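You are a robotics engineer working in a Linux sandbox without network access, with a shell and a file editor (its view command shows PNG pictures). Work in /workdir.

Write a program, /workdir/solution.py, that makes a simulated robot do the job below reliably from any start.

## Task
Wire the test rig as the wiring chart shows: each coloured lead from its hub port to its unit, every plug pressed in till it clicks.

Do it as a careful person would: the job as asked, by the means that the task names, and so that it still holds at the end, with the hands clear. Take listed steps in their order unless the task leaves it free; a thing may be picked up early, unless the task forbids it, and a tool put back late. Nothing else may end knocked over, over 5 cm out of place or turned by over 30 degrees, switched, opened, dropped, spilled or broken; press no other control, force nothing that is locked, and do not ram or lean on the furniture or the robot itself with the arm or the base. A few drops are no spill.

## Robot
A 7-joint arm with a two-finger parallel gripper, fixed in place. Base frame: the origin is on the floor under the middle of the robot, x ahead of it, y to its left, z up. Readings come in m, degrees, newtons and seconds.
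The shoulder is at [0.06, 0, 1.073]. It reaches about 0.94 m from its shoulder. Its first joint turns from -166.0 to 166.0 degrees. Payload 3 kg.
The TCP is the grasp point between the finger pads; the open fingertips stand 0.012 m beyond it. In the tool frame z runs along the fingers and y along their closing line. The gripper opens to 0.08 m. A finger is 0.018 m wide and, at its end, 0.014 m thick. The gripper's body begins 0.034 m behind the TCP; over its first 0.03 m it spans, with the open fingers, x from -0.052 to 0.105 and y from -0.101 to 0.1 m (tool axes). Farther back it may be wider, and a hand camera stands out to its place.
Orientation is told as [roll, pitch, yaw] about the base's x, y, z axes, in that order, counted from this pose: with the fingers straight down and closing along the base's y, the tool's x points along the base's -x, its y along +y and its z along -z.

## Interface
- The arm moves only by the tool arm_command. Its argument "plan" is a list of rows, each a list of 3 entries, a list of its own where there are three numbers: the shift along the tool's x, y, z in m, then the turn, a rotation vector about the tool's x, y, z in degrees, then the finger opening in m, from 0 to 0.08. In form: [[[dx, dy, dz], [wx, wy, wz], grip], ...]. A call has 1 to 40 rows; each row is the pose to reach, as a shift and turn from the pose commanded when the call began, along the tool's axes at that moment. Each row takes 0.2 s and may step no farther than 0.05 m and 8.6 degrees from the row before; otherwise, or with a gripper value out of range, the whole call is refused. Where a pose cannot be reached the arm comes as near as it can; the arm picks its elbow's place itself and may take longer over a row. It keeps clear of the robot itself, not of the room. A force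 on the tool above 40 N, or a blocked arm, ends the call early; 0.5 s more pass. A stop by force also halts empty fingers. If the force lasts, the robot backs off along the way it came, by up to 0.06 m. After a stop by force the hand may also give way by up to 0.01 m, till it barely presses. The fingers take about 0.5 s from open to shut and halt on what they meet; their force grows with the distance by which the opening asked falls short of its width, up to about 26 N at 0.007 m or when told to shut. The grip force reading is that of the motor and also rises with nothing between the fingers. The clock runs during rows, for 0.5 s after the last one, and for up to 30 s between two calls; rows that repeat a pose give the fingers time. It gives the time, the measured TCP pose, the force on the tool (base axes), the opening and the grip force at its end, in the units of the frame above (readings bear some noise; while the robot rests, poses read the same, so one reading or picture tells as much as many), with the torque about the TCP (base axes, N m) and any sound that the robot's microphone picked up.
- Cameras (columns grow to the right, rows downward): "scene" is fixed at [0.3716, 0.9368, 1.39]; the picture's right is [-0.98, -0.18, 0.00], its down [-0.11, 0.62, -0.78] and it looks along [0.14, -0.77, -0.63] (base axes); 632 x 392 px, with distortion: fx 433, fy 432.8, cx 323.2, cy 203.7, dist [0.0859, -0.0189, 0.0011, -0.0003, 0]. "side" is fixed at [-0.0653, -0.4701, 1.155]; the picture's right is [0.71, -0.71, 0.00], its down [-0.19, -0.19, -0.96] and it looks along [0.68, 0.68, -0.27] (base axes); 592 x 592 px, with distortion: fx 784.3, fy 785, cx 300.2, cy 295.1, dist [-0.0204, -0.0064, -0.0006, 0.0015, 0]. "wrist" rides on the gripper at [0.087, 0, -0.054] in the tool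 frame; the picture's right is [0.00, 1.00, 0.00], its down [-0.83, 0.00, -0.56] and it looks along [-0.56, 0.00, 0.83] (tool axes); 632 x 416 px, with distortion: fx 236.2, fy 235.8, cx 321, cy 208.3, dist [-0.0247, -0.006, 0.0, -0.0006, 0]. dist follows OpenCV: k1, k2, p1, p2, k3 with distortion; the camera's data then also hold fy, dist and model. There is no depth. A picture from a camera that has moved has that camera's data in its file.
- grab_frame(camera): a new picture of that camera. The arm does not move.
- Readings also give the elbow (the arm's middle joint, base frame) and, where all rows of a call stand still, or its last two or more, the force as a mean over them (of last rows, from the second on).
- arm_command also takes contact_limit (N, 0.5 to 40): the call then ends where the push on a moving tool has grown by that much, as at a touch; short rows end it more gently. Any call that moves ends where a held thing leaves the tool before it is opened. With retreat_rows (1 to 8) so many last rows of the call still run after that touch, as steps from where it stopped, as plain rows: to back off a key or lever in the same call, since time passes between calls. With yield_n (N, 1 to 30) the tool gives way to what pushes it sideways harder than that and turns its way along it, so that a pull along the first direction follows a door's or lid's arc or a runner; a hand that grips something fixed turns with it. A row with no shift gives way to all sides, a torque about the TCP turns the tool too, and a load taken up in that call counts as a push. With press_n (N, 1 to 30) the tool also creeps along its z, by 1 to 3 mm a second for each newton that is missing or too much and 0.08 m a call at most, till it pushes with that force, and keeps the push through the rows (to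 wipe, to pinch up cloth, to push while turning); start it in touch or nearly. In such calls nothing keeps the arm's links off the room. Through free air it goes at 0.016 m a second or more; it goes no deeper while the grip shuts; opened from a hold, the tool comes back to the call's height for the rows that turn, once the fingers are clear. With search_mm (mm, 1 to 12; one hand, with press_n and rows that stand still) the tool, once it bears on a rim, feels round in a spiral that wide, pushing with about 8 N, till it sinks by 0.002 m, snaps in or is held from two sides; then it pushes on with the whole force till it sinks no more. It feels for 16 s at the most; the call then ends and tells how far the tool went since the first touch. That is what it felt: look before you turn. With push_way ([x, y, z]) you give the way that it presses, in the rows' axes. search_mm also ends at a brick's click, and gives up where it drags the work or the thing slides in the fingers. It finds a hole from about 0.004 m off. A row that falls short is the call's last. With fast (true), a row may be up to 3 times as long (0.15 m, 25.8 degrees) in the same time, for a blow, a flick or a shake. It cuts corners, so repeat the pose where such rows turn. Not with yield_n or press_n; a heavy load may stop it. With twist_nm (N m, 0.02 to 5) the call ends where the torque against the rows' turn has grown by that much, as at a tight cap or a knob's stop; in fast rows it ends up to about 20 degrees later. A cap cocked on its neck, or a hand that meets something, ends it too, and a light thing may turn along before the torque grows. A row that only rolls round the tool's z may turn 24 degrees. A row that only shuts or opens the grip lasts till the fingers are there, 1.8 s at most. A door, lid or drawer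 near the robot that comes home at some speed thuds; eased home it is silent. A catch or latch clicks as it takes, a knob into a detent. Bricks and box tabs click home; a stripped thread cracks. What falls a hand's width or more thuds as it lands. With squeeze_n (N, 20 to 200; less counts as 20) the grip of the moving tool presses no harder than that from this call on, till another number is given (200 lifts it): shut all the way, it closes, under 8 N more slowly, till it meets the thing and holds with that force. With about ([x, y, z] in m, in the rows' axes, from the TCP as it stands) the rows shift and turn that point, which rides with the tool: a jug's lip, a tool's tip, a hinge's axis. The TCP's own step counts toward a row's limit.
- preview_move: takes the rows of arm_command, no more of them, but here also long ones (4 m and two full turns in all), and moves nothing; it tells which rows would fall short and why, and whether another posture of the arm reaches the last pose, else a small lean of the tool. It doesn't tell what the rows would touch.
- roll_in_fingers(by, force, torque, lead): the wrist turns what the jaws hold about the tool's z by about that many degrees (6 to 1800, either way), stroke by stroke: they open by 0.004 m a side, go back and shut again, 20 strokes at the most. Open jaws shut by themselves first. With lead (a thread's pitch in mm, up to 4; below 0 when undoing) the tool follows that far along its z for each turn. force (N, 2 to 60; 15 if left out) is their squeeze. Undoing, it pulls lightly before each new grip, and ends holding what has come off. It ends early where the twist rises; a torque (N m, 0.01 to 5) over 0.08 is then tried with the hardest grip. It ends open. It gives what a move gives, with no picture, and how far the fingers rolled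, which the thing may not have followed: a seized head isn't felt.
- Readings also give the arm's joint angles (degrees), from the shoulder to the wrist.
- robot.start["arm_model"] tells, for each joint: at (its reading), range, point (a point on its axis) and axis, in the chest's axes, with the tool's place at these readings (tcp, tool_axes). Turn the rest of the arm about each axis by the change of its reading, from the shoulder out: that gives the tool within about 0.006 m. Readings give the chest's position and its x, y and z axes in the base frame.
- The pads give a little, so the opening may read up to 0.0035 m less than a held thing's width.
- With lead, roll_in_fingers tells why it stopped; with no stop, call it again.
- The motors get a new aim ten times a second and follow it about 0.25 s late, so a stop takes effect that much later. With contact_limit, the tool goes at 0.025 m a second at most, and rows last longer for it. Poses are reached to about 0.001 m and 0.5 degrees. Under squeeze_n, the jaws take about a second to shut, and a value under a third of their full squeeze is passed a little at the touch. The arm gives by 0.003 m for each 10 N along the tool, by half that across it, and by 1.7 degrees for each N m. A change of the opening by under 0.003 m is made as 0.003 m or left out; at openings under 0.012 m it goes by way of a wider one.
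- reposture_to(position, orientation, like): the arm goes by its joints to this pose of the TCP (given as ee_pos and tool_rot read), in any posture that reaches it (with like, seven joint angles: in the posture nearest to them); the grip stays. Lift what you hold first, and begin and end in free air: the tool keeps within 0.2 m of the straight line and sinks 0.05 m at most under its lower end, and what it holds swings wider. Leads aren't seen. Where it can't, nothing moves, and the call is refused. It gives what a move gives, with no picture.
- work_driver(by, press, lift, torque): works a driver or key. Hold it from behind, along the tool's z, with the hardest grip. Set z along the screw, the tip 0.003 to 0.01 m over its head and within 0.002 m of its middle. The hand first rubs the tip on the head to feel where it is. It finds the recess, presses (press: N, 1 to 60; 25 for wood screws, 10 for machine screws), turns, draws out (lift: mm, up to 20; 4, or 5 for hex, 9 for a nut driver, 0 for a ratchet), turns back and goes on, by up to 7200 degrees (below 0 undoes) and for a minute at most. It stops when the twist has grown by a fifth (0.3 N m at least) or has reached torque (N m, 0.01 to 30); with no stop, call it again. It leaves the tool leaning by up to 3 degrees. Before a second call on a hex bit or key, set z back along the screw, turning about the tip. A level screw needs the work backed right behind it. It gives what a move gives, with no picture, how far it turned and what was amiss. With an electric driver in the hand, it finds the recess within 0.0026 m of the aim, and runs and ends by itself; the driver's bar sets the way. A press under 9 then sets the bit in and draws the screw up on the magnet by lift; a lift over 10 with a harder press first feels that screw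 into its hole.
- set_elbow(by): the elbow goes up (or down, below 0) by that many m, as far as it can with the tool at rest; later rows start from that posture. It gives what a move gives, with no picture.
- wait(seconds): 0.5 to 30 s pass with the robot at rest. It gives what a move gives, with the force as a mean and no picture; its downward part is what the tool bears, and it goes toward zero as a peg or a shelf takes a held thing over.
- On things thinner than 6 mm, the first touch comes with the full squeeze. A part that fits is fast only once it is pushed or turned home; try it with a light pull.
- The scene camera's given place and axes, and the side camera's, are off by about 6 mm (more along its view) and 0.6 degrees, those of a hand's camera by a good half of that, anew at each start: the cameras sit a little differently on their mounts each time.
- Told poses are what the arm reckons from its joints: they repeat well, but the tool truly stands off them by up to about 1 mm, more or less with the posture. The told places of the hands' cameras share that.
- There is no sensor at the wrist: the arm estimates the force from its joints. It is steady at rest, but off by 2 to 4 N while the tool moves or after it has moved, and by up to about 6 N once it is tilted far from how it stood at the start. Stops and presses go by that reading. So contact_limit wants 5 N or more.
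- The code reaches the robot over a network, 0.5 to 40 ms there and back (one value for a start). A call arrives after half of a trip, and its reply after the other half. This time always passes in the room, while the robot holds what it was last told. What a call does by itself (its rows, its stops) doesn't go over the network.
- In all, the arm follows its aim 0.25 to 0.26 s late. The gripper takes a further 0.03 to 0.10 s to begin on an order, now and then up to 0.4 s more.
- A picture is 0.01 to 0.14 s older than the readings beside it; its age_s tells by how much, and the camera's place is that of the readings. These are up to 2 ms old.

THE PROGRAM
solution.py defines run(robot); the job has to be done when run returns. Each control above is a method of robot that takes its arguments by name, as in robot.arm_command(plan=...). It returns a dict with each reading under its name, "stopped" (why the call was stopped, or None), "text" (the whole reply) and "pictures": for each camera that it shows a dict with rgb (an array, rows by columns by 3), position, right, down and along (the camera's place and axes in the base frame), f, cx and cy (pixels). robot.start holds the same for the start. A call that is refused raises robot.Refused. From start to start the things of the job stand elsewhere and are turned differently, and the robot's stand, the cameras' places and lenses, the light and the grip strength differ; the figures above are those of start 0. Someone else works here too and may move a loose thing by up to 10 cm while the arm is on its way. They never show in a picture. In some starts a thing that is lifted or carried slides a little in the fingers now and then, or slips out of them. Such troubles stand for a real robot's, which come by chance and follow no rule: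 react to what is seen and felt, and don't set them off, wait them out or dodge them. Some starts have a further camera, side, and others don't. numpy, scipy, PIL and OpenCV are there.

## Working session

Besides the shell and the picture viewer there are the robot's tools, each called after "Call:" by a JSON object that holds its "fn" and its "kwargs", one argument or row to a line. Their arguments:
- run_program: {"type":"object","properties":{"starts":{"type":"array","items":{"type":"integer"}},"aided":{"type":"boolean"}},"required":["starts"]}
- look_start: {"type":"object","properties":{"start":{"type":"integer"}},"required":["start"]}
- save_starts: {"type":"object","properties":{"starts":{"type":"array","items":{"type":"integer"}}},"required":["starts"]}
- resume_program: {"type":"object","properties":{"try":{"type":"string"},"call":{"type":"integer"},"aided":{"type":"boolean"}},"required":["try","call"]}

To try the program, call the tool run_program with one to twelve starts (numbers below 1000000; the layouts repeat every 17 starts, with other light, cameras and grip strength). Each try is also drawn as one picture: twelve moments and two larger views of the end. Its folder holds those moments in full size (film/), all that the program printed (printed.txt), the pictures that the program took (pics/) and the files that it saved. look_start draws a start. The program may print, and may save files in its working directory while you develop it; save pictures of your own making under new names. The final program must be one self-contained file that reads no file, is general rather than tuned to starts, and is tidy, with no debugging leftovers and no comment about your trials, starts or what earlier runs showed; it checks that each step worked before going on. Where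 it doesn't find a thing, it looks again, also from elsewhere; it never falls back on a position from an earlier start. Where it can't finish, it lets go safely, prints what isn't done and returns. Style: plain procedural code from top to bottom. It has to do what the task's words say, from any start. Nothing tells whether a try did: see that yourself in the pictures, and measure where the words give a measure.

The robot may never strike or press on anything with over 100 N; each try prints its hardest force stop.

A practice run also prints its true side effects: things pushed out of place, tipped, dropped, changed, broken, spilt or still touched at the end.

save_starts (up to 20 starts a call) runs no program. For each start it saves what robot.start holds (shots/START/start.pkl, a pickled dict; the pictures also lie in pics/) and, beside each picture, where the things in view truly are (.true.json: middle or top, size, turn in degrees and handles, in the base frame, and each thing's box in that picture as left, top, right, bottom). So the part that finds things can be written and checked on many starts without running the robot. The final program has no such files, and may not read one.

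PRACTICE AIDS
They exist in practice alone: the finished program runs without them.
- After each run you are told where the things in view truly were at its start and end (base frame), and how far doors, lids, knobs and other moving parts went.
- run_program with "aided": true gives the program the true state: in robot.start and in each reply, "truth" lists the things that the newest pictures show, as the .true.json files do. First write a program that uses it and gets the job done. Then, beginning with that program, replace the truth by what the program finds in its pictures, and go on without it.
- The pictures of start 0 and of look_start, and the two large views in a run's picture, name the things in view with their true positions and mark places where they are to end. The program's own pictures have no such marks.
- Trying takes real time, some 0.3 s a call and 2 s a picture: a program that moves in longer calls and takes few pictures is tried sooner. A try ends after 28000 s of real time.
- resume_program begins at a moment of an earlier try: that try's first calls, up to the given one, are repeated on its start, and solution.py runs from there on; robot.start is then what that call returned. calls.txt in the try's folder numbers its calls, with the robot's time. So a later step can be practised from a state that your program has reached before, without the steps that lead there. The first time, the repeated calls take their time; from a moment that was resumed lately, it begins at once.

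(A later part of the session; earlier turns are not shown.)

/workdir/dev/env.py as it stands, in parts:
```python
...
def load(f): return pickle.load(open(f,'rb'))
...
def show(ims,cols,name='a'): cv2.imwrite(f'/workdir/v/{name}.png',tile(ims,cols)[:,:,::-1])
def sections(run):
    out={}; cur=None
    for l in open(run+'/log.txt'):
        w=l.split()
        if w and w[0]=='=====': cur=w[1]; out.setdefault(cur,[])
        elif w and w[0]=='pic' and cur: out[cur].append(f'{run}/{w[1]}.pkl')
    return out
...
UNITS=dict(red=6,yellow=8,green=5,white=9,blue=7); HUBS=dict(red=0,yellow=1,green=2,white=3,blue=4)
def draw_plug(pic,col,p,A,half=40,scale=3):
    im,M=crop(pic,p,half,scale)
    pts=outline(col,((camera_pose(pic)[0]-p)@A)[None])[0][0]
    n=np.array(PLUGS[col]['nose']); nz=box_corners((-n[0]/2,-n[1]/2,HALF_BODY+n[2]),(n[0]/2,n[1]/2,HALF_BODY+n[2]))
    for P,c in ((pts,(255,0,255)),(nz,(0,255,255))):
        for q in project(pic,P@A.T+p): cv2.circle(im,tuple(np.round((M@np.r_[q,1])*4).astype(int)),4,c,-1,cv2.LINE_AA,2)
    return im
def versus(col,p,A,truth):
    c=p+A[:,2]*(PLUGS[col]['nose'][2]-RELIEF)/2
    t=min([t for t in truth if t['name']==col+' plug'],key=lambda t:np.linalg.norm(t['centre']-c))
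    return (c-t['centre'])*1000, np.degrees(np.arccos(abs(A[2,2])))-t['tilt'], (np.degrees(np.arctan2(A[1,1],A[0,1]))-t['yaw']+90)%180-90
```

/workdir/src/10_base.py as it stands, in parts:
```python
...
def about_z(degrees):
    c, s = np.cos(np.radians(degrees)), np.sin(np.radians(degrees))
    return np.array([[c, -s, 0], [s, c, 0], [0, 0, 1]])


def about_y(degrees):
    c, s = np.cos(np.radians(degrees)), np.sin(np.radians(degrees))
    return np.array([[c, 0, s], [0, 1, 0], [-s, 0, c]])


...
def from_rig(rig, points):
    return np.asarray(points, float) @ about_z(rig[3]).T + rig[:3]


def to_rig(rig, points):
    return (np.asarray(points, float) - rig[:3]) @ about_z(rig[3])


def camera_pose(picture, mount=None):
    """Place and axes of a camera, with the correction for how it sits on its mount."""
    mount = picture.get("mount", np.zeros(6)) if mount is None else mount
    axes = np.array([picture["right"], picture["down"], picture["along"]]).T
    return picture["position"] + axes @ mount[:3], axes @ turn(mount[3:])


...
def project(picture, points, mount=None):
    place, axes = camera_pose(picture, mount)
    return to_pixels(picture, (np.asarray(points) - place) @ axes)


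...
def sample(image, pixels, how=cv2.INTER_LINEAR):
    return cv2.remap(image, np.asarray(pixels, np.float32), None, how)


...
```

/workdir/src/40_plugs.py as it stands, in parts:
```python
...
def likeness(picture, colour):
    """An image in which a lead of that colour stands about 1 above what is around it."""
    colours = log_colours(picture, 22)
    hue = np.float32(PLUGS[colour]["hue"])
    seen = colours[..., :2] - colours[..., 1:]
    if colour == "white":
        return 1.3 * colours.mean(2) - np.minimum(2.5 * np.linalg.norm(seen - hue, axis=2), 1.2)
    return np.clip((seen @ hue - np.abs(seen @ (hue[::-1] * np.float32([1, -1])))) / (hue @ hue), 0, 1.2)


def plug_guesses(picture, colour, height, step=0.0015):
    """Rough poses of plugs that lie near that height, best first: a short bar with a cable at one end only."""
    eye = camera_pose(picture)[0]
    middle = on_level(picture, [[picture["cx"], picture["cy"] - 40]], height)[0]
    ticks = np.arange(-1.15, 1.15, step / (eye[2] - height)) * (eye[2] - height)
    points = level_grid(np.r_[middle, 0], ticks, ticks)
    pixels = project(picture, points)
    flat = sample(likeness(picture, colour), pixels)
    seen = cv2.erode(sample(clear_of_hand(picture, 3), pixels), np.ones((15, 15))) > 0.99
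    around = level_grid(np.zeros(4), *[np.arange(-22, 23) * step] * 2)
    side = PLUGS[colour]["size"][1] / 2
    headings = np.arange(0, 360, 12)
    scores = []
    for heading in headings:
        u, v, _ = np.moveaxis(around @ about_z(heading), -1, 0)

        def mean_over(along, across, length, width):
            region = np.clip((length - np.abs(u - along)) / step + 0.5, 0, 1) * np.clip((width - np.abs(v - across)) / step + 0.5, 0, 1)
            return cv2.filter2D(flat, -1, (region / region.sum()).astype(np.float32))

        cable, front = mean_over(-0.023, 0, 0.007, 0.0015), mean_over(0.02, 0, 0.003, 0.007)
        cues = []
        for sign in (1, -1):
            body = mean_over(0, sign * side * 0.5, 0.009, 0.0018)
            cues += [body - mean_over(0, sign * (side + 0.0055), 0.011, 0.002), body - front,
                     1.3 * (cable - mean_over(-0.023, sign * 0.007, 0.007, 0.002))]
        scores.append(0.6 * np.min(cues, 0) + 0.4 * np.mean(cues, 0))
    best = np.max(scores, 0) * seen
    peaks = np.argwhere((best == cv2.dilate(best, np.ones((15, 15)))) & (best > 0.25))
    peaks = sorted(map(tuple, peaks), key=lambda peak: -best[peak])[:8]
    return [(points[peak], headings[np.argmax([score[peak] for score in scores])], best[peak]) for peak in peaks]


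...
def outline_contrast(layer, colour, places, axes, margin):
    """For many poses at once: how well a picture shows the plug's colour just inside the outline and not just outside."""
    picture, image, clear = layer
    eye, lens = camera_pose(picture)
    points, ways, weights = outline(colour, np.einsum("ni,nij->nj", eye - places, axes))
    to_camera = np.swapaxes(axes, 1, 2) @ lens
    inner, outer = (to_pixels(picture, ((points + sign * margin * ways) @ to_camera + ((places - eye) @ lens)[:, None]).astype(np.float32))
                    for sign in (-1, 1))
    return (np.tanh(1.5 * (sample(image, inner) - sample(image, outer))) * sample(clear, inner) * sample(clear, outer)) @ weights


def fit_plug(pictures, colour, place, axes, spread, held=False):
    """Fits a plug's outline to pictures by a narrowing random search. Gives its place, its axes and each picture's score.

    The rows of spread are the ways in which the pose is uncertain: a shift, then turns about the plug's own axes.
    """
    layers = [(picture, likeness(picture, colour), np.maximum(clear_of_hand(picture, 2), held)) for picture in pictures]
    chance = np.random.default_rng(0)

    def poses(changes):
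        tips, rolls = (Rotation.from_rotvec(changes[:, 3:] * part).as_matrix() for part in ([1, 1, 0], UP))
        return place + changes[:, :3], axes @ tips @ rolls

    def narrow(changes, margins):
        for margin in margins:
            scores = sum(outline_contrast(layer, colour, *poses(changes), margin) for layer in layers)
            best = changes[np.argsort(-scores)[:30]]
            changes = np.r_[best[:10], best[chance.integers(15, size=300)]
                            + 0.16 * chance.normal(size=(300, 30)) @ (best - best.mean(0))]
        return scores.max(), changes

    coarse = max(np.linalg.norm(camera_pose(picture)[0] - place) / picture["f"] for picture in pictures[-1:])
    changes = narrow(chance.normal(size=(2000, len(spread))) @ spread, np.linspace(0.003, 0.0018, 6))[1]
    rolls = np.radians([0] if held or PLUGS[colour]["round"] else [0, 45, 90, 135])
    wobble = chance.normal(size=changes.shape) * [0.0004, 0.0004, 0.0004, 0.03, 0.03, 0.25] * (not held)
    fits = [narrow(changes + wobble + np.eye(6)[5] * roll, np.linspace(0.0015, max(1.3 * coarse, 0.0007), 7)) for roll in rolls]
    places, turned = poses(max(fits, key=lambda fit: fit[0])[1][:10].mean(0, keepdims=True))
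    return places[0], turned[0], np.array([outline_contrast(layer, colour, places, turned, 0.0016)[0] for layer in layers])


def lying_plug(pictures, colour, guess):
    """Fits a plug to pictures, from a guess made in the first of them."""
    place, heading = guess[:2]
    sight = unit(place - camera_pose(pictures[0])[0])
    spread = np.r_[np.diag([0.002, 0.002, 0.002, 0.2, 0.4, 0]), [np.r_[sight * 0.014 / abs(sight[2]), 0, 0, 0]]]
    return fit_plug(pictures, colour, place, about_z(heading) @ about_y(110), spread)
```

```bash
cd /workdir && python3 - <<'E'
s=open('src/40_plugs.py').read()
s=s.replace('''        scores.append(0.6 * np.min(cues, 0) + 0.4 * np.mean(cues, 0))
''','''        cues = np.tanh(1.5 * np.array(cues))
        scores.append(0.6 * cues.min(0) + 0.4 * cues.mean(0) - 3 * mean_over(0, 0, 0.009, 0.002, mottle))
''')
s=s.replace("def mean_over(along, across, length, width):","def mean_over(along, across, length, width, image=flat):").replace("return cv2.filter2D(flat, -1,","return cv2.filter2D(image, -1,")
s=s.replace('''    flat = sample(likeness(picture, colour), pixels)
''','''    flat, mottle = (sample(image, pixels) for image in likeness(picture, colour))
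''')
s=s.replace('''    """An image in which a lead of that colour stands about 1 above what is around it."""''','''    """An image in which a lead of that colour stands about 1 above its surroundings, and one of small gaps in it, as in print."""''')
s=s.replace('''        return 1.3 * colours.mean(2) - np.minimum(2.5 * np.linalg.norm(seen - hue, axis=2), 1.2)
    return np.clip((seen @ hue - np.abs(seen @ (hue[::-1] * np.float32([1, -1])))) / (hue @ hue), 0, 1.2)
''','''        image = 1.5 * colours.mean(2) - np.minimum(2.5 * np.linalg.norm(seen - hue, axis=2), 1.2)
    else:
        image = np.clip((seen @ hue - np.abs(seen @ (hue[::-1] * np.float32([1, -1])))) / (hue @ hue), 0, 1)
    return image, cv2.morphologyEx(image, cv2.MORPH_BLACKHAT, np.ones((5, 5)))
''')
s=s.replace("picture, image, clear = layer","picture, image, mottle, clear = layer")
s=s.replace('''    return (np.tanh(1.5 * (sample(image, inner) - sample(image, outer))) * sample(clear, inner) * sample(clear, outer)) @ weights
''','''    within = np.concatenate([inner[:, 0:12:2] * share + inner[:, 1:12:2] * (1 - share) for share in (0.2, 0.5, 0.8)], 1)
    contrast = np.tanh(2 * (sample(image, inner) - sample(image, outer))) * sample(clear, inner) * sample(clear, outer)
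    return contrast @ weights - 2 * (sample(mottle, within) * sample(clear, within)).mean(1)
''')
s=s.replace("(picture, likeness(picture, colour), np","(picture, *likeness(picture, colour), np")
s=s.replace("    coarse = max(np.linalg.norm(camera_pose(picture)[0] - place) / picture[\"f\"] for picture in pictures[-1:])\n","    finest = max(1.5 * np.linalg.norm(camera_pose(pictures[-1])[0] - place) / pictures[-1][\"f\"], 0.0007)\n").replace("max(1.3 * coarse, 0.0007)","finest").replace("places, turned, 0.0016)","places, turned, 1.2 * finest)")
open('src/40_plugs.py','w').write(s)
E
cat > /tmp/a.py <<'E'
exec(open('dev/env.py').read())
np.set_printoptions(precision=2)
ims=[]
for run in sorted(glob.glob('runs/009*')):
    for col,fs in sections(run).items():
        if col in ('blue',): continue
        D=[load(f) for f in fs[-4:]]; rig=D[-1]['job']['rig']; P=[d['pic'] for d in D]
        t0=time.time(); G=plug_guesses(P[0],col,rig[2]-.025); t1=time.time()
        F=[lying_plug(P[:2],col,g) for g in G[:4]]; t2=time.time()
        if not F: print(run,col,'none'); continue
        p,A,s=max(F,key=lambda f:f[2].min()-(to_rig(rig,f[0])[0]>-.1))
        e0=versus(col,p,A,D[-1]['truth'])
        p,A,s=fit_plug(P[2:],col,p,A,np.diag([.002,.002,.003,.15,.15,0]))
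        e=versus(col,p,A,D[-1]['truth'])
        print(run[-2:],col,np.array([g[2] for g in G[:4]]),np.array([f[2].min() for f in F]),[int(np.linalg.norm(versus(col,f[0],f[1],D[0]['truth'])[0])) for f in F],'|',s,e[0].round(1),int(e[1]),int(e[2]))
        ims+=[draw_plug(q,col,p,A,38,2.5) for q in P[2:]]
print(t1-t0,t2-t1)
show(ims,8)
E
python3 /tmp/a.py
```

```text
10 green [0.9  0.73 0.63 0.41] [ 0.91  0.27 -0.    0.43] [0, 6, 191, 67] | [0.91 0.94] [-0.1 -0.1 -1. ] 0 0
10 red [0.89 0.74 0.71 0.67] [0.91 0.91 0.56 0.04] [2, 1, 59, 65] | [0.91 0.87] [-1.6 -0.1  0.9] -5 -12
10 yellow [0.84 0.63 0.45 0.45] [0.85 0.67 0.33 0.44] [1, 7, 41, 45] | [0.81 0.86] [ 0.3 -0.  -0.2] -1 -1
10 white [0.94 0.94 0.89 0.85] [0.9  0.78 0.67 0.28] [1, 71, 80, 129] | [0.96 0.96] [-0.1  0.1 -1. ] -1 84
18 green [0.9  0.71 0.68 0.55] [0.92 0.72 0.43 0.37] [1, 3, 90, 103] | [0.9  0.91] [ 0.6 -0.4  0.4] -1 1
18 red [0.8  0.73 0.66 0.61] [ 0.9   0.23 -0.    0.  ] [2, 15, 239, 352] | [0.87 0.86] [-0.6 -0.7 -0.6] -1 -58
18 yellow [0.82 0.64 0.49 0.45] [ 0.31 -0.    0.    0.23] [27, 208, 317, 65] | [0.18 0.28] [ -0.4   6.  -13.8] -18 -24
18 white [0.99 0.95 0.91 0.87] [0.97 0.62 0.64 0.66] [2, 136, 76, 228] | [0.34 0.69] [ 13.6  -3.7 -10.1] -31 61
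24 green [0.86 0.77 0.34 0.33] [0.87 0.72 0.47 0.32] [1, 2, 52, 65] | [0.82 0.89] [-0.1  0.3 -0.9] 5 0
24 red [0.87 0.8  0.45 0.44] [0.28 0.   0.   0.  ] [17, 228, 205, 207] | [ 0.38 -0.  ] [105.9 -40.8 -12.7] 23 -4
24 yellow [0.9  0.71 0.64 0.61] [0.91 0.8  0.46 0.55] [1, 1, 121, 63] | [0.9  0.92] [-0.  -0.4 -0.1] 3 -22
24 white [0.94 0.91 0.87 0.84] [0.95 0.71 0.51 0.76] [1, 47, 96, 91] | [0.96 0.97] [-0.3 -0.4 -0.9] 0 73
30 green [0.89 0.81 0.52 0.49] [0.9  0.   0.1  0.39] [1, 7, 92, 60] | [0.92 0.92] [ 0.7  0.3 -0.5] 1 -85
30 red [0.89 0.83 0.82 0.52] [0.89 0.2  0.18 0.  ] [1, 14, 12, 330] | [0.89 0.91] [-0.6 -0.1 -1.6] -1 58
30 yellow [0.84 0.79 0.49 0.49] [0.89 0.8  0.52 0.64] [1, 3, 70, 51] | [0.76 0.76] [ 0.2  1.5 -1.4] 6 5
30 white [0.98 0.93 0.89 0.88] [0.96 0.72 0.43 0.78] [0, 77, 110, 89] | [0.95 0.98] [-0.8  0.6  0.4] 3 18
32 green [0.88 0.77 0.44 0.42] [0.88 0.   0.3  0.46] [0, 13, 78, 81] | [0.91 0.93] [ 0.4 -0.3 -0.7] 0 4
32 red [0.87 0.86 0.45 0.39] [0.9  0.26 0.5  0.  ] [0, 15, 43, 333] | [0.9  0.89] [-1.2  0.2  0.4] -4 -68
32 yellow [0.9  0.5  0.48 0.44] [0.92 0.56 0.25 0.36] [1, 63, 94, 69] | [0.92 0.87] [ 0.2 -0.1 -1. ] 0 -3
32 white [0.98 0.89 0.88 0.88] [0.78 0.73 0.77 0.19] [36, 165, 261, 232] | [0.75 0.35] [  5.3   3.5 -24.1] -6 35
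1.6857283115386963 0.37778329849243164
```

View /workdir/v/a.png

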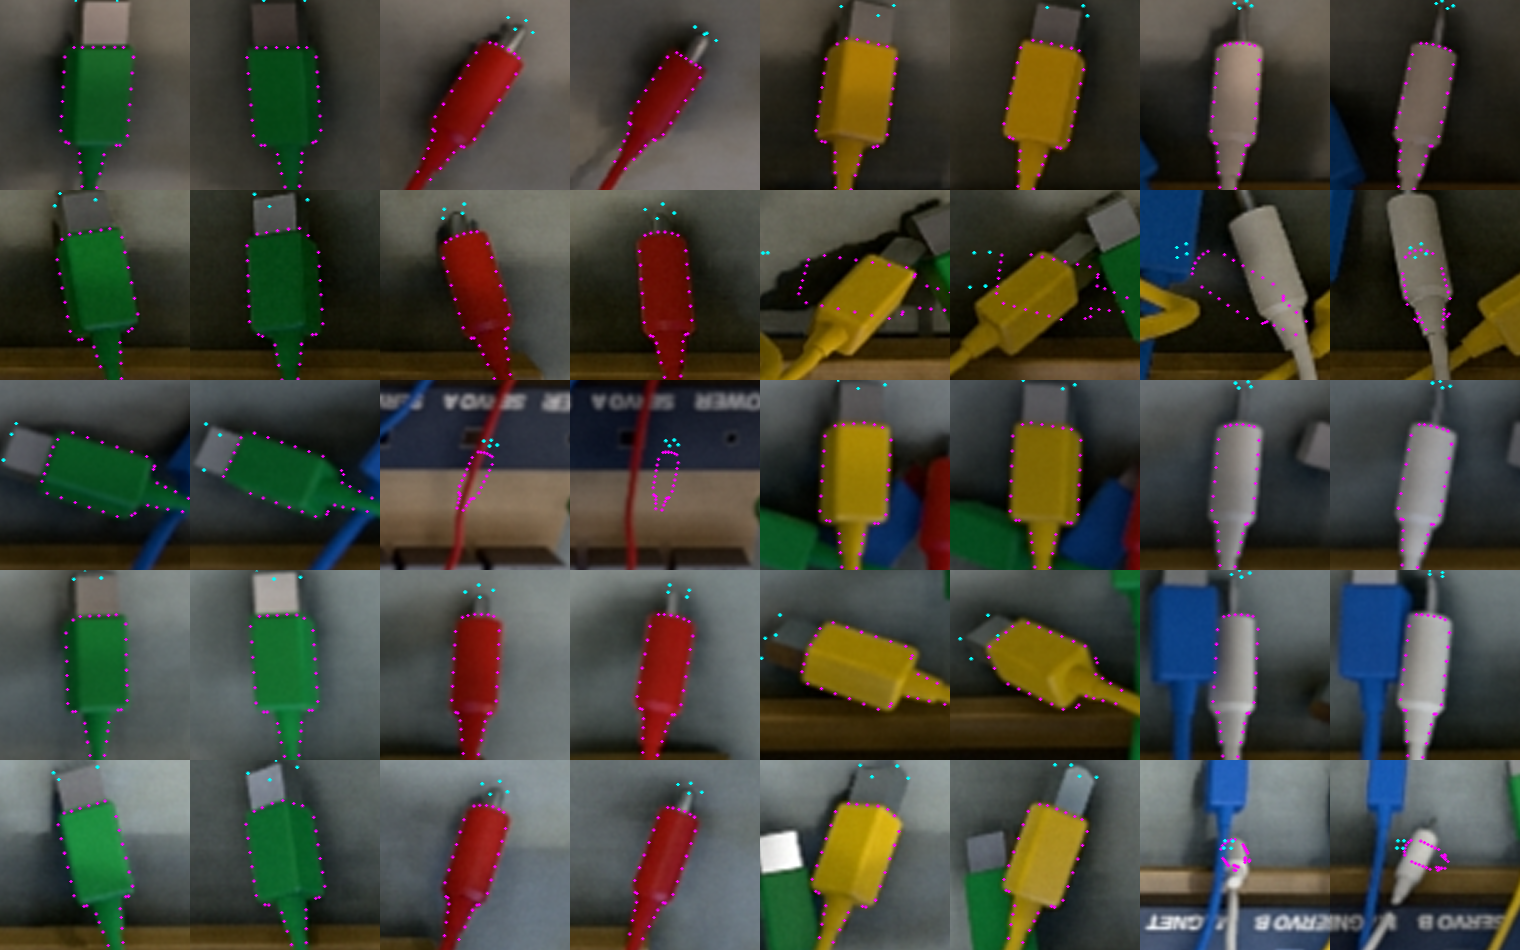

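```bash
cd /workdir && cat >> src/40_plugs.py <<'E'


def held_plug(picture, colour, middle, angle, edgewise):
    """Where the plug sits between the pads: its middle in the tool frame, its angle from the fingers, and the score."""
    place, axes = picture["tool"]
    spread = np.zeros((4, 6))
    spread[:3, :3] = (axes @ about_y(angle) * [0.002, 0.0003, 0.004]).T
    spread[3, 3 if edgewise else 4] = 0.2
    found, turned, score = fit_plug([picture], colour, place + axes @ middle, axes @ about_y(angle) @ about_z(90 * edgewise), spread, True)
    nose = turned[:, 2] @ axes
    return (found - place) @ axes * [1, 0, 1], np.degrees(np.arctan2(nose[0], nose[2])), score[0]
E
cat > /tmp/b.py <<'E'
exec(open('dev/env.py').read())
np.set_printoptions(precision=2)
ims=[]
for col in UNITS:
  for run in sorted(glob.glob('runs/009*')):
        fs=sections(run)[col]; out=''
        for k in (4,5,6,7,8):
            d=load(fs[k]); P=d['pic']; p,A=P['tool']
            m,a,s=held_plug(P,col,np.array([-.001,0,.012]),45 if k<8 else 28,False)
            e=versus(col,p+A@m,A@about_y(a),d['truth']); et=e[0]@A@about_y(a)
            out+=f' | {a:3.0f} {s:.2f} {et[0]:4.1f} {et[2]:4.1f} {e[1]:3.0f}'
            if run[-2:] in ('10','32'): ims.append(draw_plug(P,col,p+A@m,A@about_y(a),62,1.5))
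        print(run[-2:],col[:3],out)
show(ims,10)
E
python3 /tmp/b.py
```

```text
10 red  |  34 0.76  2.5 -0.1 -11 |  33 0.78  3.5  0.2 -12 |  27 0.79 -1.8  0.5 -18 |  41 0.68  0.8  0.8  -4 |  37 0.70 -0.7  1.8   8
18 red  |  36 0.75 -1.4  0.5  -9 |  49 0.83 -0.5  0.2  -4 |  31 0.82 -6.5  0.4 -14 |  26 0.72 -5.4  0.4 -15 |  24 0.73  0.7  1.6   4
24 red  |  33 0.78 -0.9 -0.7 -12 |  42 0.74 -4.7  0.6  -3 |  29 0.78 -7.1  1.6 -17 |  29 0.76 -8.3  0.7 -17 |  26 0.76 -1.7  1.0   0
30 red  |  30 0.81  3.1 -0.9 -16 |  28 0.78 -2.3 -0.3 -18 |  44 0.80 -0.4  1.5  -2 |  32 0.83 -6.5  1.9 -15 |  45 0.80 -0.6  1.5  17
32 red  |  30 0.82  0.4 -0.7 -15 |  28 0.79  0.2 -0.9 -17 |  37 0.82 -5.0  0.4  -8 |  29 0.83 -6.2  1.0 -16 |  24 0.80 -6.6  2.7  -5
10 yel  |  27 0.79 -2.6 -1.2 -17 |  37 0.81 -1.8 -0.3  -6 |  48 0.76 -1.3  0.0   4 |  45 0.62 -0.2  0.3   1 |  42 0.68 -0.7  0.3   7
18 yel  |  27 0.78  0.6 -1.8 -17 |  25 0.77  1.6 -1.3 -19 |  54 0.72 -2.3 -1.1   9 |  45 0.71 -2.5 -0.3  -0 |  46 0.72 -0.7  0.0   4
24 yel  |  42 0.80  1.2 -0.5  -3 |  42 0.81 -2.0 -0.8  -3 |  47 0.79 -0.8  0.0   2 |  43 0.74 -0.3  0.7  -2 |  29 0.74 -1.5 -0.6 -10
30 yel  |  29 0.86  1.1 -2.1 -18 |  36 0.82 -0.6 -0.8 -11 |  15 0.81 -4.9  0.8 -32 |  37 0.80 -3.9 -0.1 -10 |  30 0.64  4.6 -1.1  -5
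32 yel  |  30 0.73  1.5 -1.9 -13 |  29 0.67  1.6 -1.9 -14 |  29 0.57  4.3 -1.9 -15 |   2 0.77 -6.7  4.0  10 |  20 0.77 -3.6  1.2   3
10 gre  |  48 0.82 -2.6 -1.4  -3 |  26 0.81  0.8 -1.1 -19 |  22 0.84 -3.4 -0.9 -27 |  38 0.79 -7.4 -0.9 -11 |  28 0.54  3.5 -1.2  -1
18 gre  |  40 0.81  2.2  1.1  -5 |  22 0.61 -0.3 -1.7 -23 |  52 0.84 -3.0 -1.9   7 |  25 0.59  3.2 -2.3 -14 |  22 0.83 -1.2 -0.1   6
24 gre  |  49 0.84 -1.0 -2.2  -3 |  12 0.78 -4.5  0.3 -33 |  42 0.86 -5.7 -0.2  -3 |  50 0.78 -3.7 -2.0   5 |  38 0.80 -1.9  0.7   8
30 gre  |  30 0.87  1.2 -2.3 -16 |  28 0.85 -3.7 -0.6 -17 |  53 0.88 -2.7 -1.3   8 |  24 0.81 -1.2 -1.1 -13 |  28 0.82  1.0 -0.3  -1
32 gre  |  26 0.82 -2.1 -1.0 -18 |  22 0.76 -0.2 -1.6 -23 |  54 0.81 -4.7 -2.3   5 |  23 0.77 -10.3  1.8 -16 |  11 0.85 -6.5  4.2  15
10 whi  | 114 0.73 -0.3 12.3 -70 | 102 0.58 -2.8 -1.8 -62 |  34 0.32 -0.8  2.2 -16 |  90 0.37 -9.8  7.0  40 | -50 0.43 12.0  6.1  77
18 whi  |  40 0.46  3.6  1.0  -6 |  72 0.38  8.1  5.5 -64 |  84 0.57  1.0 -4.3   2 |  89 0.22 -0.8 -7.2   7 |  71 0.24 -4.9 -9.0 -11
24 whi  |  40 0.91 -5.7 -0.5  -6 |  38 0.65 -14.3  1.0  -8 |  22 0.37  3.4 -2.9 -24 | 122 0.59 -1.2  1.8  68 | -14 0.30  9.8 -0.3  42
30 whi  |  35 0.92 -3.3  1.1 -10 |  12 0.58 -9.9  7.0 -33 |  55 0.36  9.4  0.5  10 |  77 0.51 -5.3  7.1  32 | -46 0.62  0.4  1.0  73
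32 whi  |  12 0.77 -1.0  1.1 -33 |  63 0.51  7.6  2.5 -18 |  93 0.59  1.4  2.1  48 |  98 0.59 -8.0 -8.2  53 |  88 0.53 -1.9 10.7  59
10 blu  |  47 0.63 -3.7 -1.5  -3 |  26 0.55 -4.4 -0.9 -20 |  50 0.68 -5.5 -2.2   4 |   6 0.58 -8.1  4.6   3 |  19 0.47 -4.8  1.9   8
18 blu  |  34 0.53 -1.7 -0.8 -11 |  33 0.63 -5.3 -1.1 -15 |  38 0.79 -4.0  0.2 -10 |  14 0.66 -5.3  2.1  -7 |  14 0.61 -5.1  2.8  13
24 blu  |  37 0.77 -4.6 -2.2  -8 |  42 0.76 -5.1 -2.0  -3 |  30 0.53  1.3 -2.2 -15 |  39 0.55 -8.3  0.4  -6 |  37 0.60 -5.7  0.7   8
30 blu  |  33 0.81  1.0 -1.5 -12 |  35 0.63 -1.2 -2.1 -10 |  44 0.82 -3.7  0.2  -1 |  48 0.82 -6.2 -0.1   3 |  23 0.71 -2.8  0.3   5
32 blu  |  30 0.64 -2.2 -1.6 -15 |  47 0.64 -0.3 -0.7  -2 |  58 0.79 -3.6 -1.8   8 |  62 0.69 -3.0 -2.0  12 |  46 0.64 -2.8  0.7  17
```

```bash
cd /workdir && cat > /tmp/c.py <<'E'
exec(open('dev/env.py').read())
np.set_printoptions(precision=2)
for col in UNITS:
  for run in sorted(glob.glob('runs/009*')):
        fs=sections(run)[col]; D=[load(f) for f in fs[:4]]; rig=D[0]['job']['rig']; P=[d['pic'] for d in D]
        G=plug_guesses(P[0],col,rig[2]-.028); F=[lying_plug(P[:2],col,g) for g in G[:4]]
        ok=[f for f in F if f[2].min()>.8]
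        if not ok: print(run,col,'none',[f[2] for f in F]); continue
        p,A,s=min(ok,key=lambda f:np.linalg.norm(f[0]-P[3]['tool'][0]))
        e0=versus(col,p,A,D[0]['truth'])
        p,A,s=fit_plug(P[2:],col,p,A,np.diag([.002,.002,.003,.15,.15,0])); e=versus(col,p,A,D[-1]['truth'])
        print(run[-2:],col[:3],np.array([g[2] for g in G[:4]]),np.array([f[2].min() for f in F]),[int(np.linalg.norm(versus(col,f[0],f[1],D[0]['truth'])[0])) for f in F],e0[0].round(1),int(e0[1]),'|',s,e[0].round(1),int(e[1]),int(e[2]))
E
python3 /tmp/c.py
```

```text
10 red [0.84 0.84 0.52 0.32] [0.87 0.88 0.55 0.53] [1, 2, 158, 71] [-1.  -1.1  1. ] -4 | [0.81 0.77] [ 0.6  0.3 -1.1] -2 -1
18 red [0.82 0.79 0.56 0.54] [0.84 0.86 0.59 0.56] [2, 2, 159, 157] [-1.5 -1.6  1.2] -2 | [0.76 0.8 ] [ 0.8  0.3 -1.6] -1 0
24 red [0.87 0.86 0.42 0.41] [0.83 0.83 0.41 0.42] [1, 1, 168, 162] [-0.5 -1.4 -0.4] -2 | [0.86 0.84] [ 0.3 -0.4 -0.6] 0 0
30 red [0.9  0.87 0.47 0.46] [0.85 0.86 0.46 0.48] [2, 1, 160, 163] [-0.1 -0.9 -2.1] -2 | [0.87 0.88] [-0.1  0.2 -1. ] 0 -1
32 red [0.85 0.83 0.35 0.3 ] [0.87 0.57 0.4  0.42] [3, 18, 152, 39] [-2.4 -1.5  1.8] -4 | [0.83 0.85] [ 0.3  0.3 -1. ] 0 -1
10 yel [0.9  0.89 0.41 0.35] [0.89 0.84 0.41 0.4 ] [2, 3, 146, 135] [-0.5 -2.6  1.4] 0 | [0.85 0.89] [-0.5 -0.3 -0.3] -1 0
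18 yel [0.89 0.88 0.47 0.4 ] [0.92 0.9  0.44 0.39] [2, 3, 136, 140] [-0.4 -1.9 -2. ] -13 | [0.85 0.91] [ 0.  -0.1  0.6] -2 0
runs/009_start24 yellow none [array([0.87, 0.6 ])]
runs/009_start30 yellow none [array([0.44, 0.25]), array([0.34, 0.19]), array([0.34, 0.44])]
32 yel [0.86 0.85 0.35 0.32] [0.79 0.81 0.4  0.38] [3, 7, 144, 131] [-2.1 -2.1  6.9] -5 | [0.86 0.42] [ 0.7 -0.3 -2.3] -1 0
10 gre [0.76 0.67 0.26 0.26] [0.86 0.84 0.39 0.52] [3, 4, 148, 70] [-1.4 -1.8  2. ] -1 | [0.89 0.9 ] [ 0.4 -0.2  0.9] 0 0
18 gre [0.8  0.7  0.25] [0.9  0.91 0.45] [3, 3, 45] [-1.8 -1.5  2.5] -1 | [0.89 0.9 ] [ 0.4  0.6 -0.3] 0 0
24 gre [0.84 0.8  0.53 0.41] [0.86 0.85 0.89 0.37] [3, 2, 185, 166] [-1.8 -2.7  0. ] -2 | [0.88 0.91] [-0.5 -0.9 -0.2] -1 0
30 gre [0.84 0.8  0.54 0.47] [0.88 0.87 0.73 0.43] [2, 3, 225, 140] [-0.  -2.7 -0.2] 0 | [0.9 0.9] [ 0.1 -0.3 -0.6] 0 0
runs/009_start32 green none [array([0.89, 0.23]), array([0.79, 0.  ]), array([0.32, 0.33]), array([0.42, 0.43])]
10 whi [0.98 0.98 0.97 0.91] [ 0.96  0.95  0.84 -0.01] [2, 2, 201, 392] [-0.7 -0.6  2.2] -15 | [0.95 0.96] [ 0.1  0.6 -0.6] -2 0
18 whi [0.98 0.97 0.97 0.93] [0.77 0.96 0.96 0.  ] [223, 1, 1, 337] [-0.6 -1.  -1. ] -7 | [0.97 0.98] [-0.1  0.2 -0.9] 0 -8
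24 whi [0.99 0.98 0.96 0.88] [-0.03  0.98  0.82  0.61] [3, 1, 282, 274] [-0.3 -0.9  1.1] -2 | [0.93 0.38] [ 2.7 -0.9 -4.3] -3 0
30 whi [0.97 0.97 0.96 0.93] [0.82 0.98 0.67 0.85] [281, 0, 1, 303] [ 0.4 -0.1 -0.4] 0 | [0.96 0.34] [ 0.4  0.9 -1.3] 0 0
32 whi [0.99 0.98 0.97 0.94] [0.77 0.96 0.95 0.8 ] [205, 4, 4, 346] [-1.5 -0.3  4. ] -10 | [0.97 0.98] [-0.2  0.9  0.5] -1 0
10 blu [0.86 0.83 0.39 0.36] [0.79 0.82 0.19 0.34] [2, 2, 312, 245] [-2.  -1.6  1.2] -12 | [0.88 0.45] [ 0.4 -0.3 -1.9] 0 0
runs/009_start18 blue none [array([0.88, 0.71]), array([0.87, 0.77]), array([0.52, 0.21]), array([0.33, 0.32])]
24 blu [0.88 0.88 0.36 0.35] [0.82 0.76 0.6  0.41] [3, 3, 344, 150] [-2.  -1.9 -1.5] 0 | [0.84 0.84] [-0.8 -0.6 -0.7] -2 0
runs/009_start30 blue none [array([0.89, 0.75]), array([0.89, 0.77]), array([0.62, 0.51]), array([0.59, 0.71])]
32 blu [0.81 0.79 0.5  0.44] [0.77 0.81 0.34 0.64] [4, 3, 256, 274] [-2.9 -1.4  1.9] -16 | [0.86 0.41] [ 0.4 -0.  -2.5] -1 0
```

View /workdir/v/a.png

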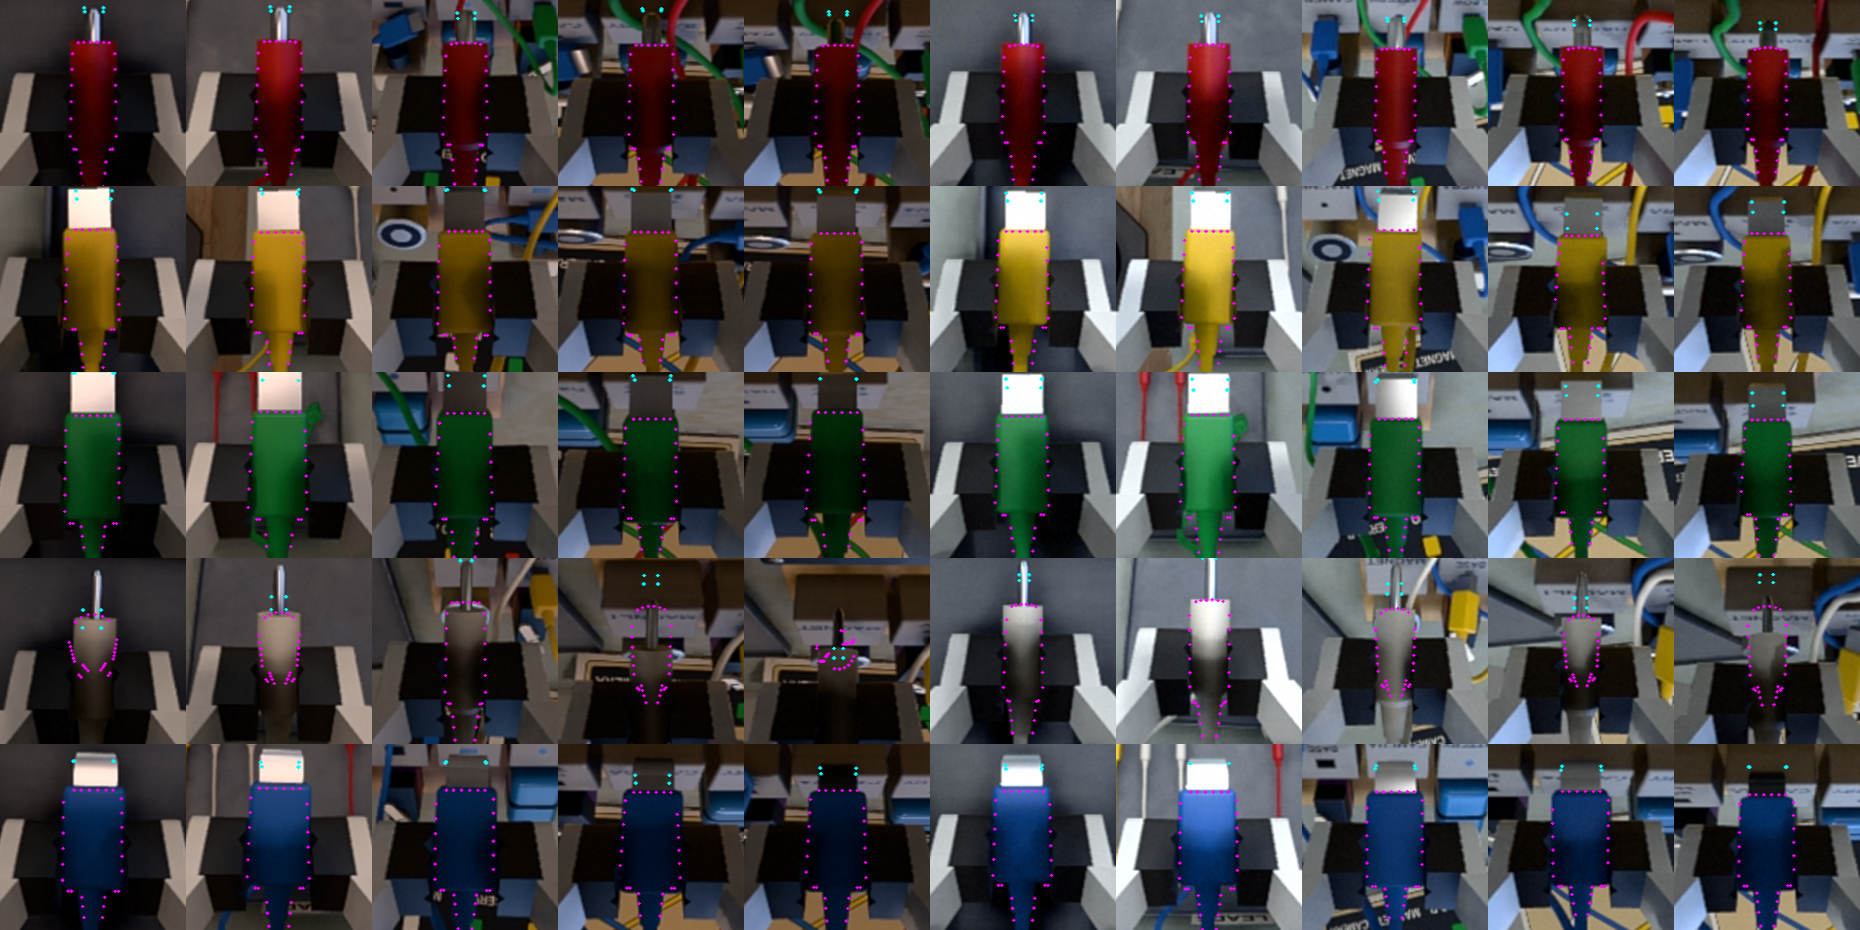

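```bash
cd /workdir && cat > /tmp/b.py <<'E'
exec(open('dev/env.py').read())
for col in UNITS:
  for run in sorted(glob.glob('runs/009*')):
        fs=sections(run)[col]; out=''
        for k in (4,5,6,7,8):
            d=load(fs[k]); P=d['pic']; p,A=P['tool']
            t=min([t for t in d['truth'] if t['name']==col+' plug'],key=lambda t:np.linalg.norm(t['centre']-p))
            c=(t['centre']-p)@A*1000; lean=np.degrees(np.arcsin(-A[2,0]))
            out+=f' | {c[0]:4.1f} {c[2]:4.1f} {lean+t["tilt"]:3.0f}'
        print(run[-2:],col[:3],out,P['opening'])
ims=[]
for r in ('10','32','18'):
    fs=sections('runs/009_start'+r)['white']; ims+=[load(fs[k])['pic']['rgb'] for k in (5,6,7)]
show(ims,3)
E
python3 /tmp/b.py
```

```text
10 red  | -2.0 12.5  45 | -2.0 12.0  45 | -1.8 12.7  45 | -1.1 12.3  45 | -3.4 12.8  29 0.0113
18 red  | -1.2 11.9  45 | -1.0 11.7  45 | -1.4 12.4  45 | -1.3 12.4  45 | -3.9 12.9  28 0.011
24 red  | -1.0 12.3  45 | -0.5 12.2  45 | -0.1 11.7  46 | -0.0 12.4  46 | -2.8 13.4  30 0.0111
30 red  | -0.9 13.1  46 | -0.2 13.0  46 | -1.1 12.7  46 | -0.7 12.4  46 | -3.3 14.3  28 0.0112
32 red  | -1.3 11.9  45 | -1.4 11.9  45 | -0.8 11.9  45 | -1.3 11.6  45 | -2.4 12.0  37 0.0112
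10 yel  | -3.7 16.3  44 | -4.3 16.1  43 | -4.3 15.5  44 | -4.2 16.1  44 | -5.2 16.8  35 0.014
18 yel  | -4.1 19.1  44 | -4.4 18.1  45 | -4.2 18.4  45 | -3.9 18.4  45 | -5.2 18.8  42 0.0141
24 yel  | -6.0 17.8  45 | -5.1 17.3  45 | -5.9 17.7  45 | -5.7 17.1  45 | -5.8 19.0  39 0.014
30 yel  | -2.5 14.9  47 | -3.0 15.0  47 | -2.6 15.5  47 | -2.9 15.4  47 | -5.5 15.7  35 0.0142
32 yel  | -2.6 16.5  43 | -2.4 16.6  43 | -2.0 16.7  44 | -2.2 16.7  44 | -3.8 17.3  33 0.014
10 gre  |  0.4 13.4  45 | -0.1 13.5  45 |  0.7 13.7  49 |  1.2 13.7  49 | -2.7 14.6  29 0.0144
18 gre  |  0.9 12.2  45 |  0.6 12.6  45 |  1.0 13.0  45 |  0.5 12.8  45 | -2.8 14.2  28 0.0143
24 gre  |  0.8 13.8  45 |  0.3 14.0  45 |  0.9 13.6  45 |  0.3 13.8  45 | -1.9 14.3  30 0.0143
30 gre  | -0.1 14.0  45 |  0.5 13.2  45 |  0.2 14.3  45 |  0.4 13.6  45 | -2.5 14.7  29 0.0142
32 gre  |  0.4 12.9  45 |  0.2 12.8  45 |  1.5 13.3  49 |  1.8 13.0  49 | -1.4 14.9  30 0.014
10 whi  | -0.5 14.8  46 |  0.4 14.1  50 | -0.3 14.4  50 | -0.5 14.5  50 | -3.5 15.7  29 0.0101
18 whi  | -0.3 13.2  46 |  0.3 11.8  82 | -0.1 12.6  82 |  0.4 11.9  82 | -0.0 11.8  82 0.0099
24 whi  | -0.1 14.0  46 | -0.1 13.8  46 | -0.0 13.7  46 |  0.3 13.9  47 | -2.4 16.0  28 0.01
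30 whi  | -0.1 14.1  45 |  0.0 13.7  45 |  0.1 14.6  45 | -0.1 14.7  45 | -2.2 15.7  29 0.0102
32 whi  | -0.7 13.6  45 | -0.9 13.9  45 | -0.5 14.0  45 | -1.0 14.1  45 | -3.3 15.6  29 0.0101
10 blu  | -2.6 13.2  46 | -1.8 12.9  46 | -1.5 13.5  46 | -1.6 13.6  47 | -4.7 14.8  29 0.0164
18 blu  | -2.6 12.7  45 | -2.0 13.5  48 | -1.5 13.3  48 | -2.3 13.5  49 | -5.6 14.5  29 0.016
24 blu  | -2.1 13.4  45 | -1.9 13.6  45 | -1.4 13.6  45 | -1.9 13.1  45 | -4.9 14.4  29 0.0162
30 blu  | -2.1 13.2  45 | -1.4 13.0  45 | -2.4 13.1  45 | -2.4 13.1  45 | -4.6 14.3  28 0.0163
32 blu  | -2.2 12.9  45 | -2.2 12.5  45 | -1.6 12.8  50 | -1.6 13.0  50 | -3.7 13.8  29 0.0162
```

View /workdir/v/a.png

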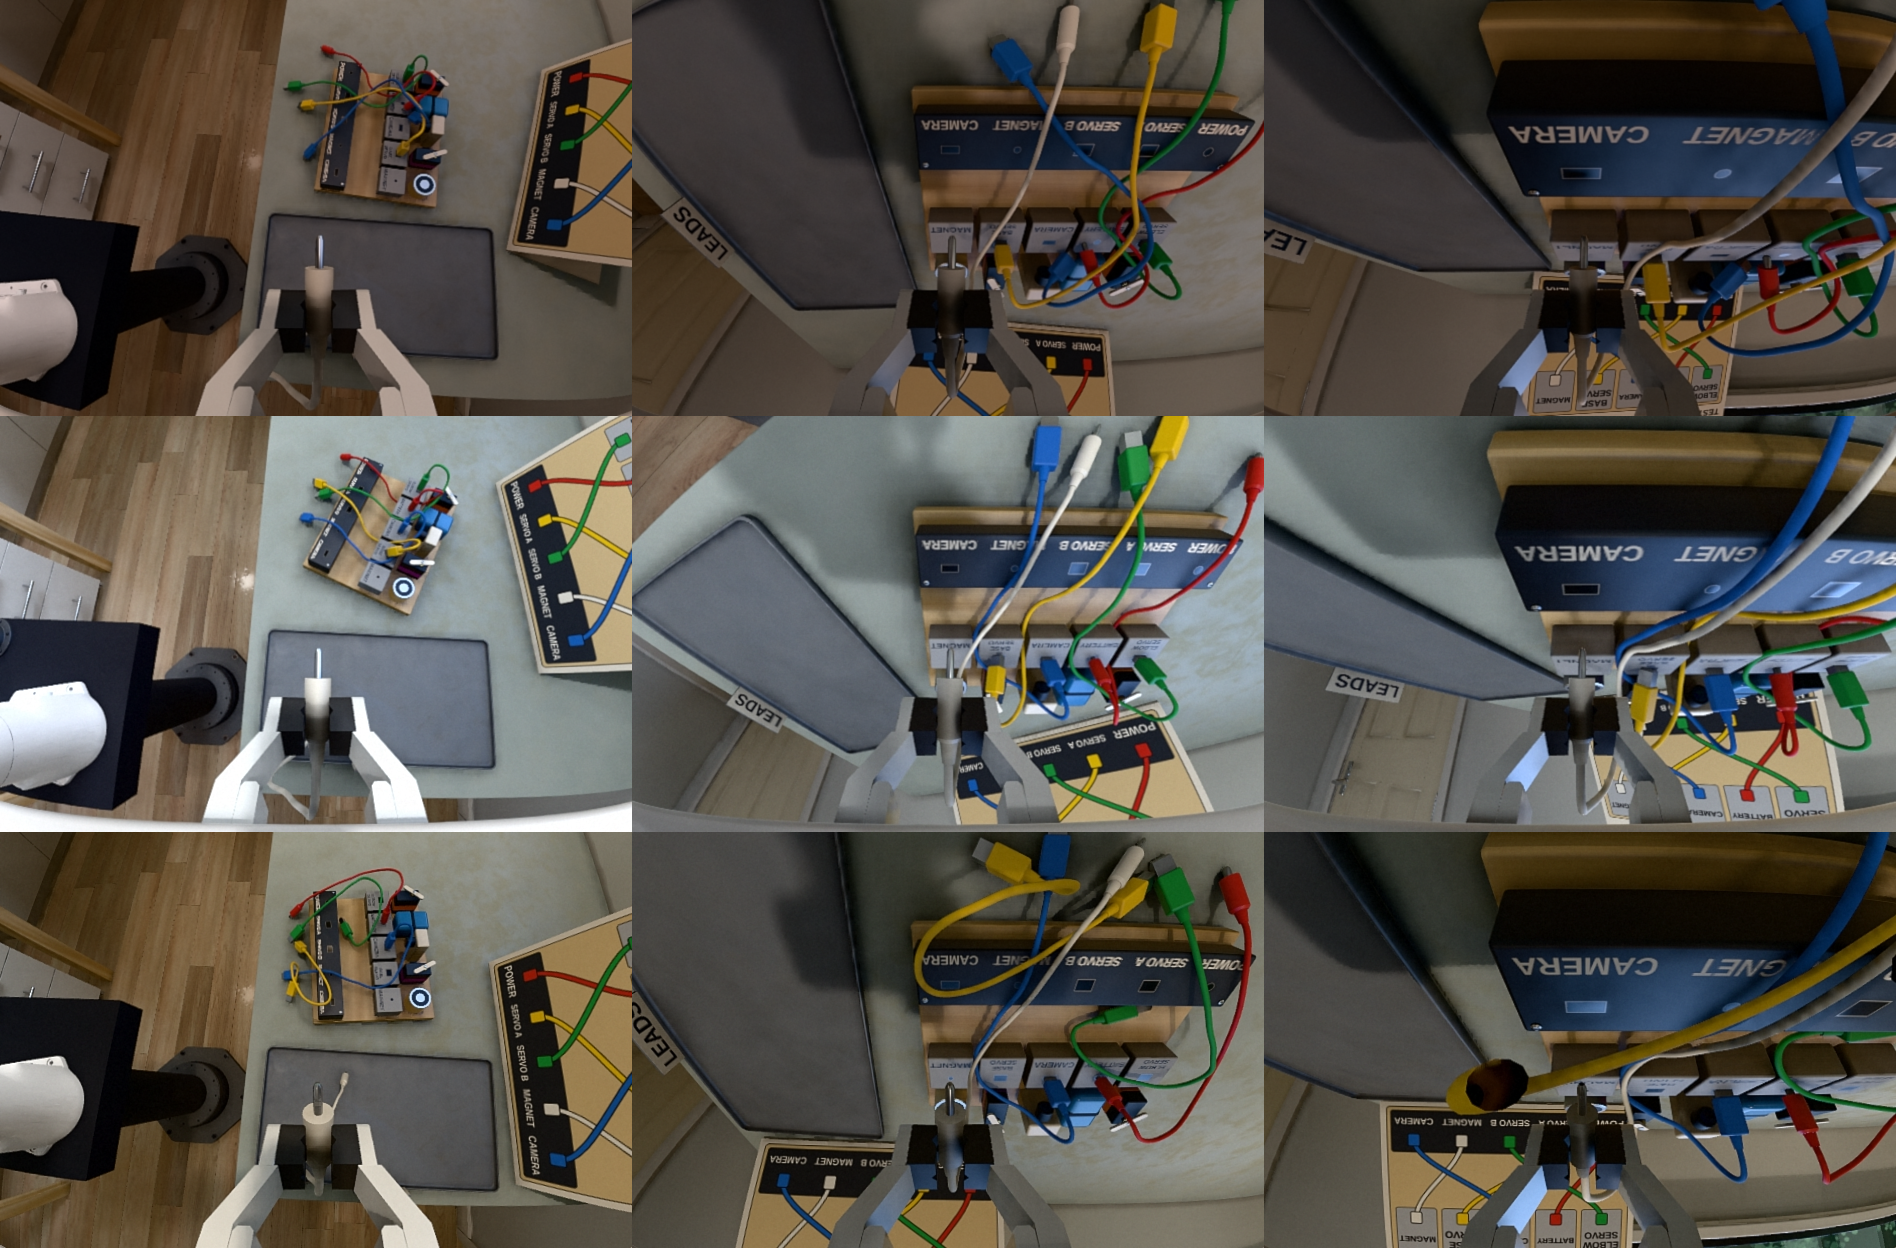

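```bash
cd /workdir && cat > /tmp/b.py <<'E'
exec(open('dev/env.py').read())
# hand-picked pads in k005 (from the montage): hub col0..4, unit col0..4
obs={'10':{0:(460,229),1:(419,232),2:(380,234),3:(342,236),4:(305,238),7:(384,298),8:(346,299),9:(310,299)},
     '18':{0:(328,645-416),1:(295,651-416),2:(263,656-416),3:(233,660-416),4:(204,664-416),5:(345,714-416),6:(308,716-416),7:(274,718-416),8:(242,719-416)},
     '24':{0:(318,1062-832),1:(278,1062-832),2:(238,1063-832),3:(199,1064-832),4:(160,1064-832),5:(319,1126-832),6:(279,1126-832),9:(161,1126-832)}}
data=[]
for r,o in obs.items():
    d=load(f'runs/009_start{r}/k005_view.pkl'); T=[t for t in d['truth'] if 'chart' in t['name']]
    for f in sorted(glob.glob(f'runs/009_start{r}/k0*.pkl'))[:30]:
        if not T: T=[t for t in load(f)['truth'] if 'chart' in t['name']]
    print(T, d['job']['rig'])
    data.append((d['pic'],o,T[0]))
def model(g): return np.array([[g[1+2*(k//5)],g[0]*(2-k%5),g[2+2*(k//5)]] for k in range(10)])
def err(g):
    return np.concatenate([(project(P,from_rig(np.r_[t['centre'][:2],.793,t['yaw']+90],model(g)[list(o)]))-np.array(list(o.values()))).ravel() for P,o,t in data])
f=least_squares(err,[.07,-.05,.02,.02,.15]); print(f.x,np.std(f.fun))
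E
python3 /tmp/b.py; python3 - <<'E'
import json,glob
for s in range(17):
    for f in glob.glob(f'/workdir/shots/{s}/pics/*.true.json'):
        T=[t for t in json.load(open(f))['things'] if 'chart' in t['name']]
        if T: print(s,T[0]['centre'],T[0]['size'],T[0]['yaw']); break
E
```

```text
[] [ 0.6732  0.436   0.7928 -3.582 ]Traceback (most recent call last):
  File "/tmp/b.py", line 12, in <module>
    data.append((d['pic'],o,T[0]))
                            ~^^^
IndexError: list index out of range
```

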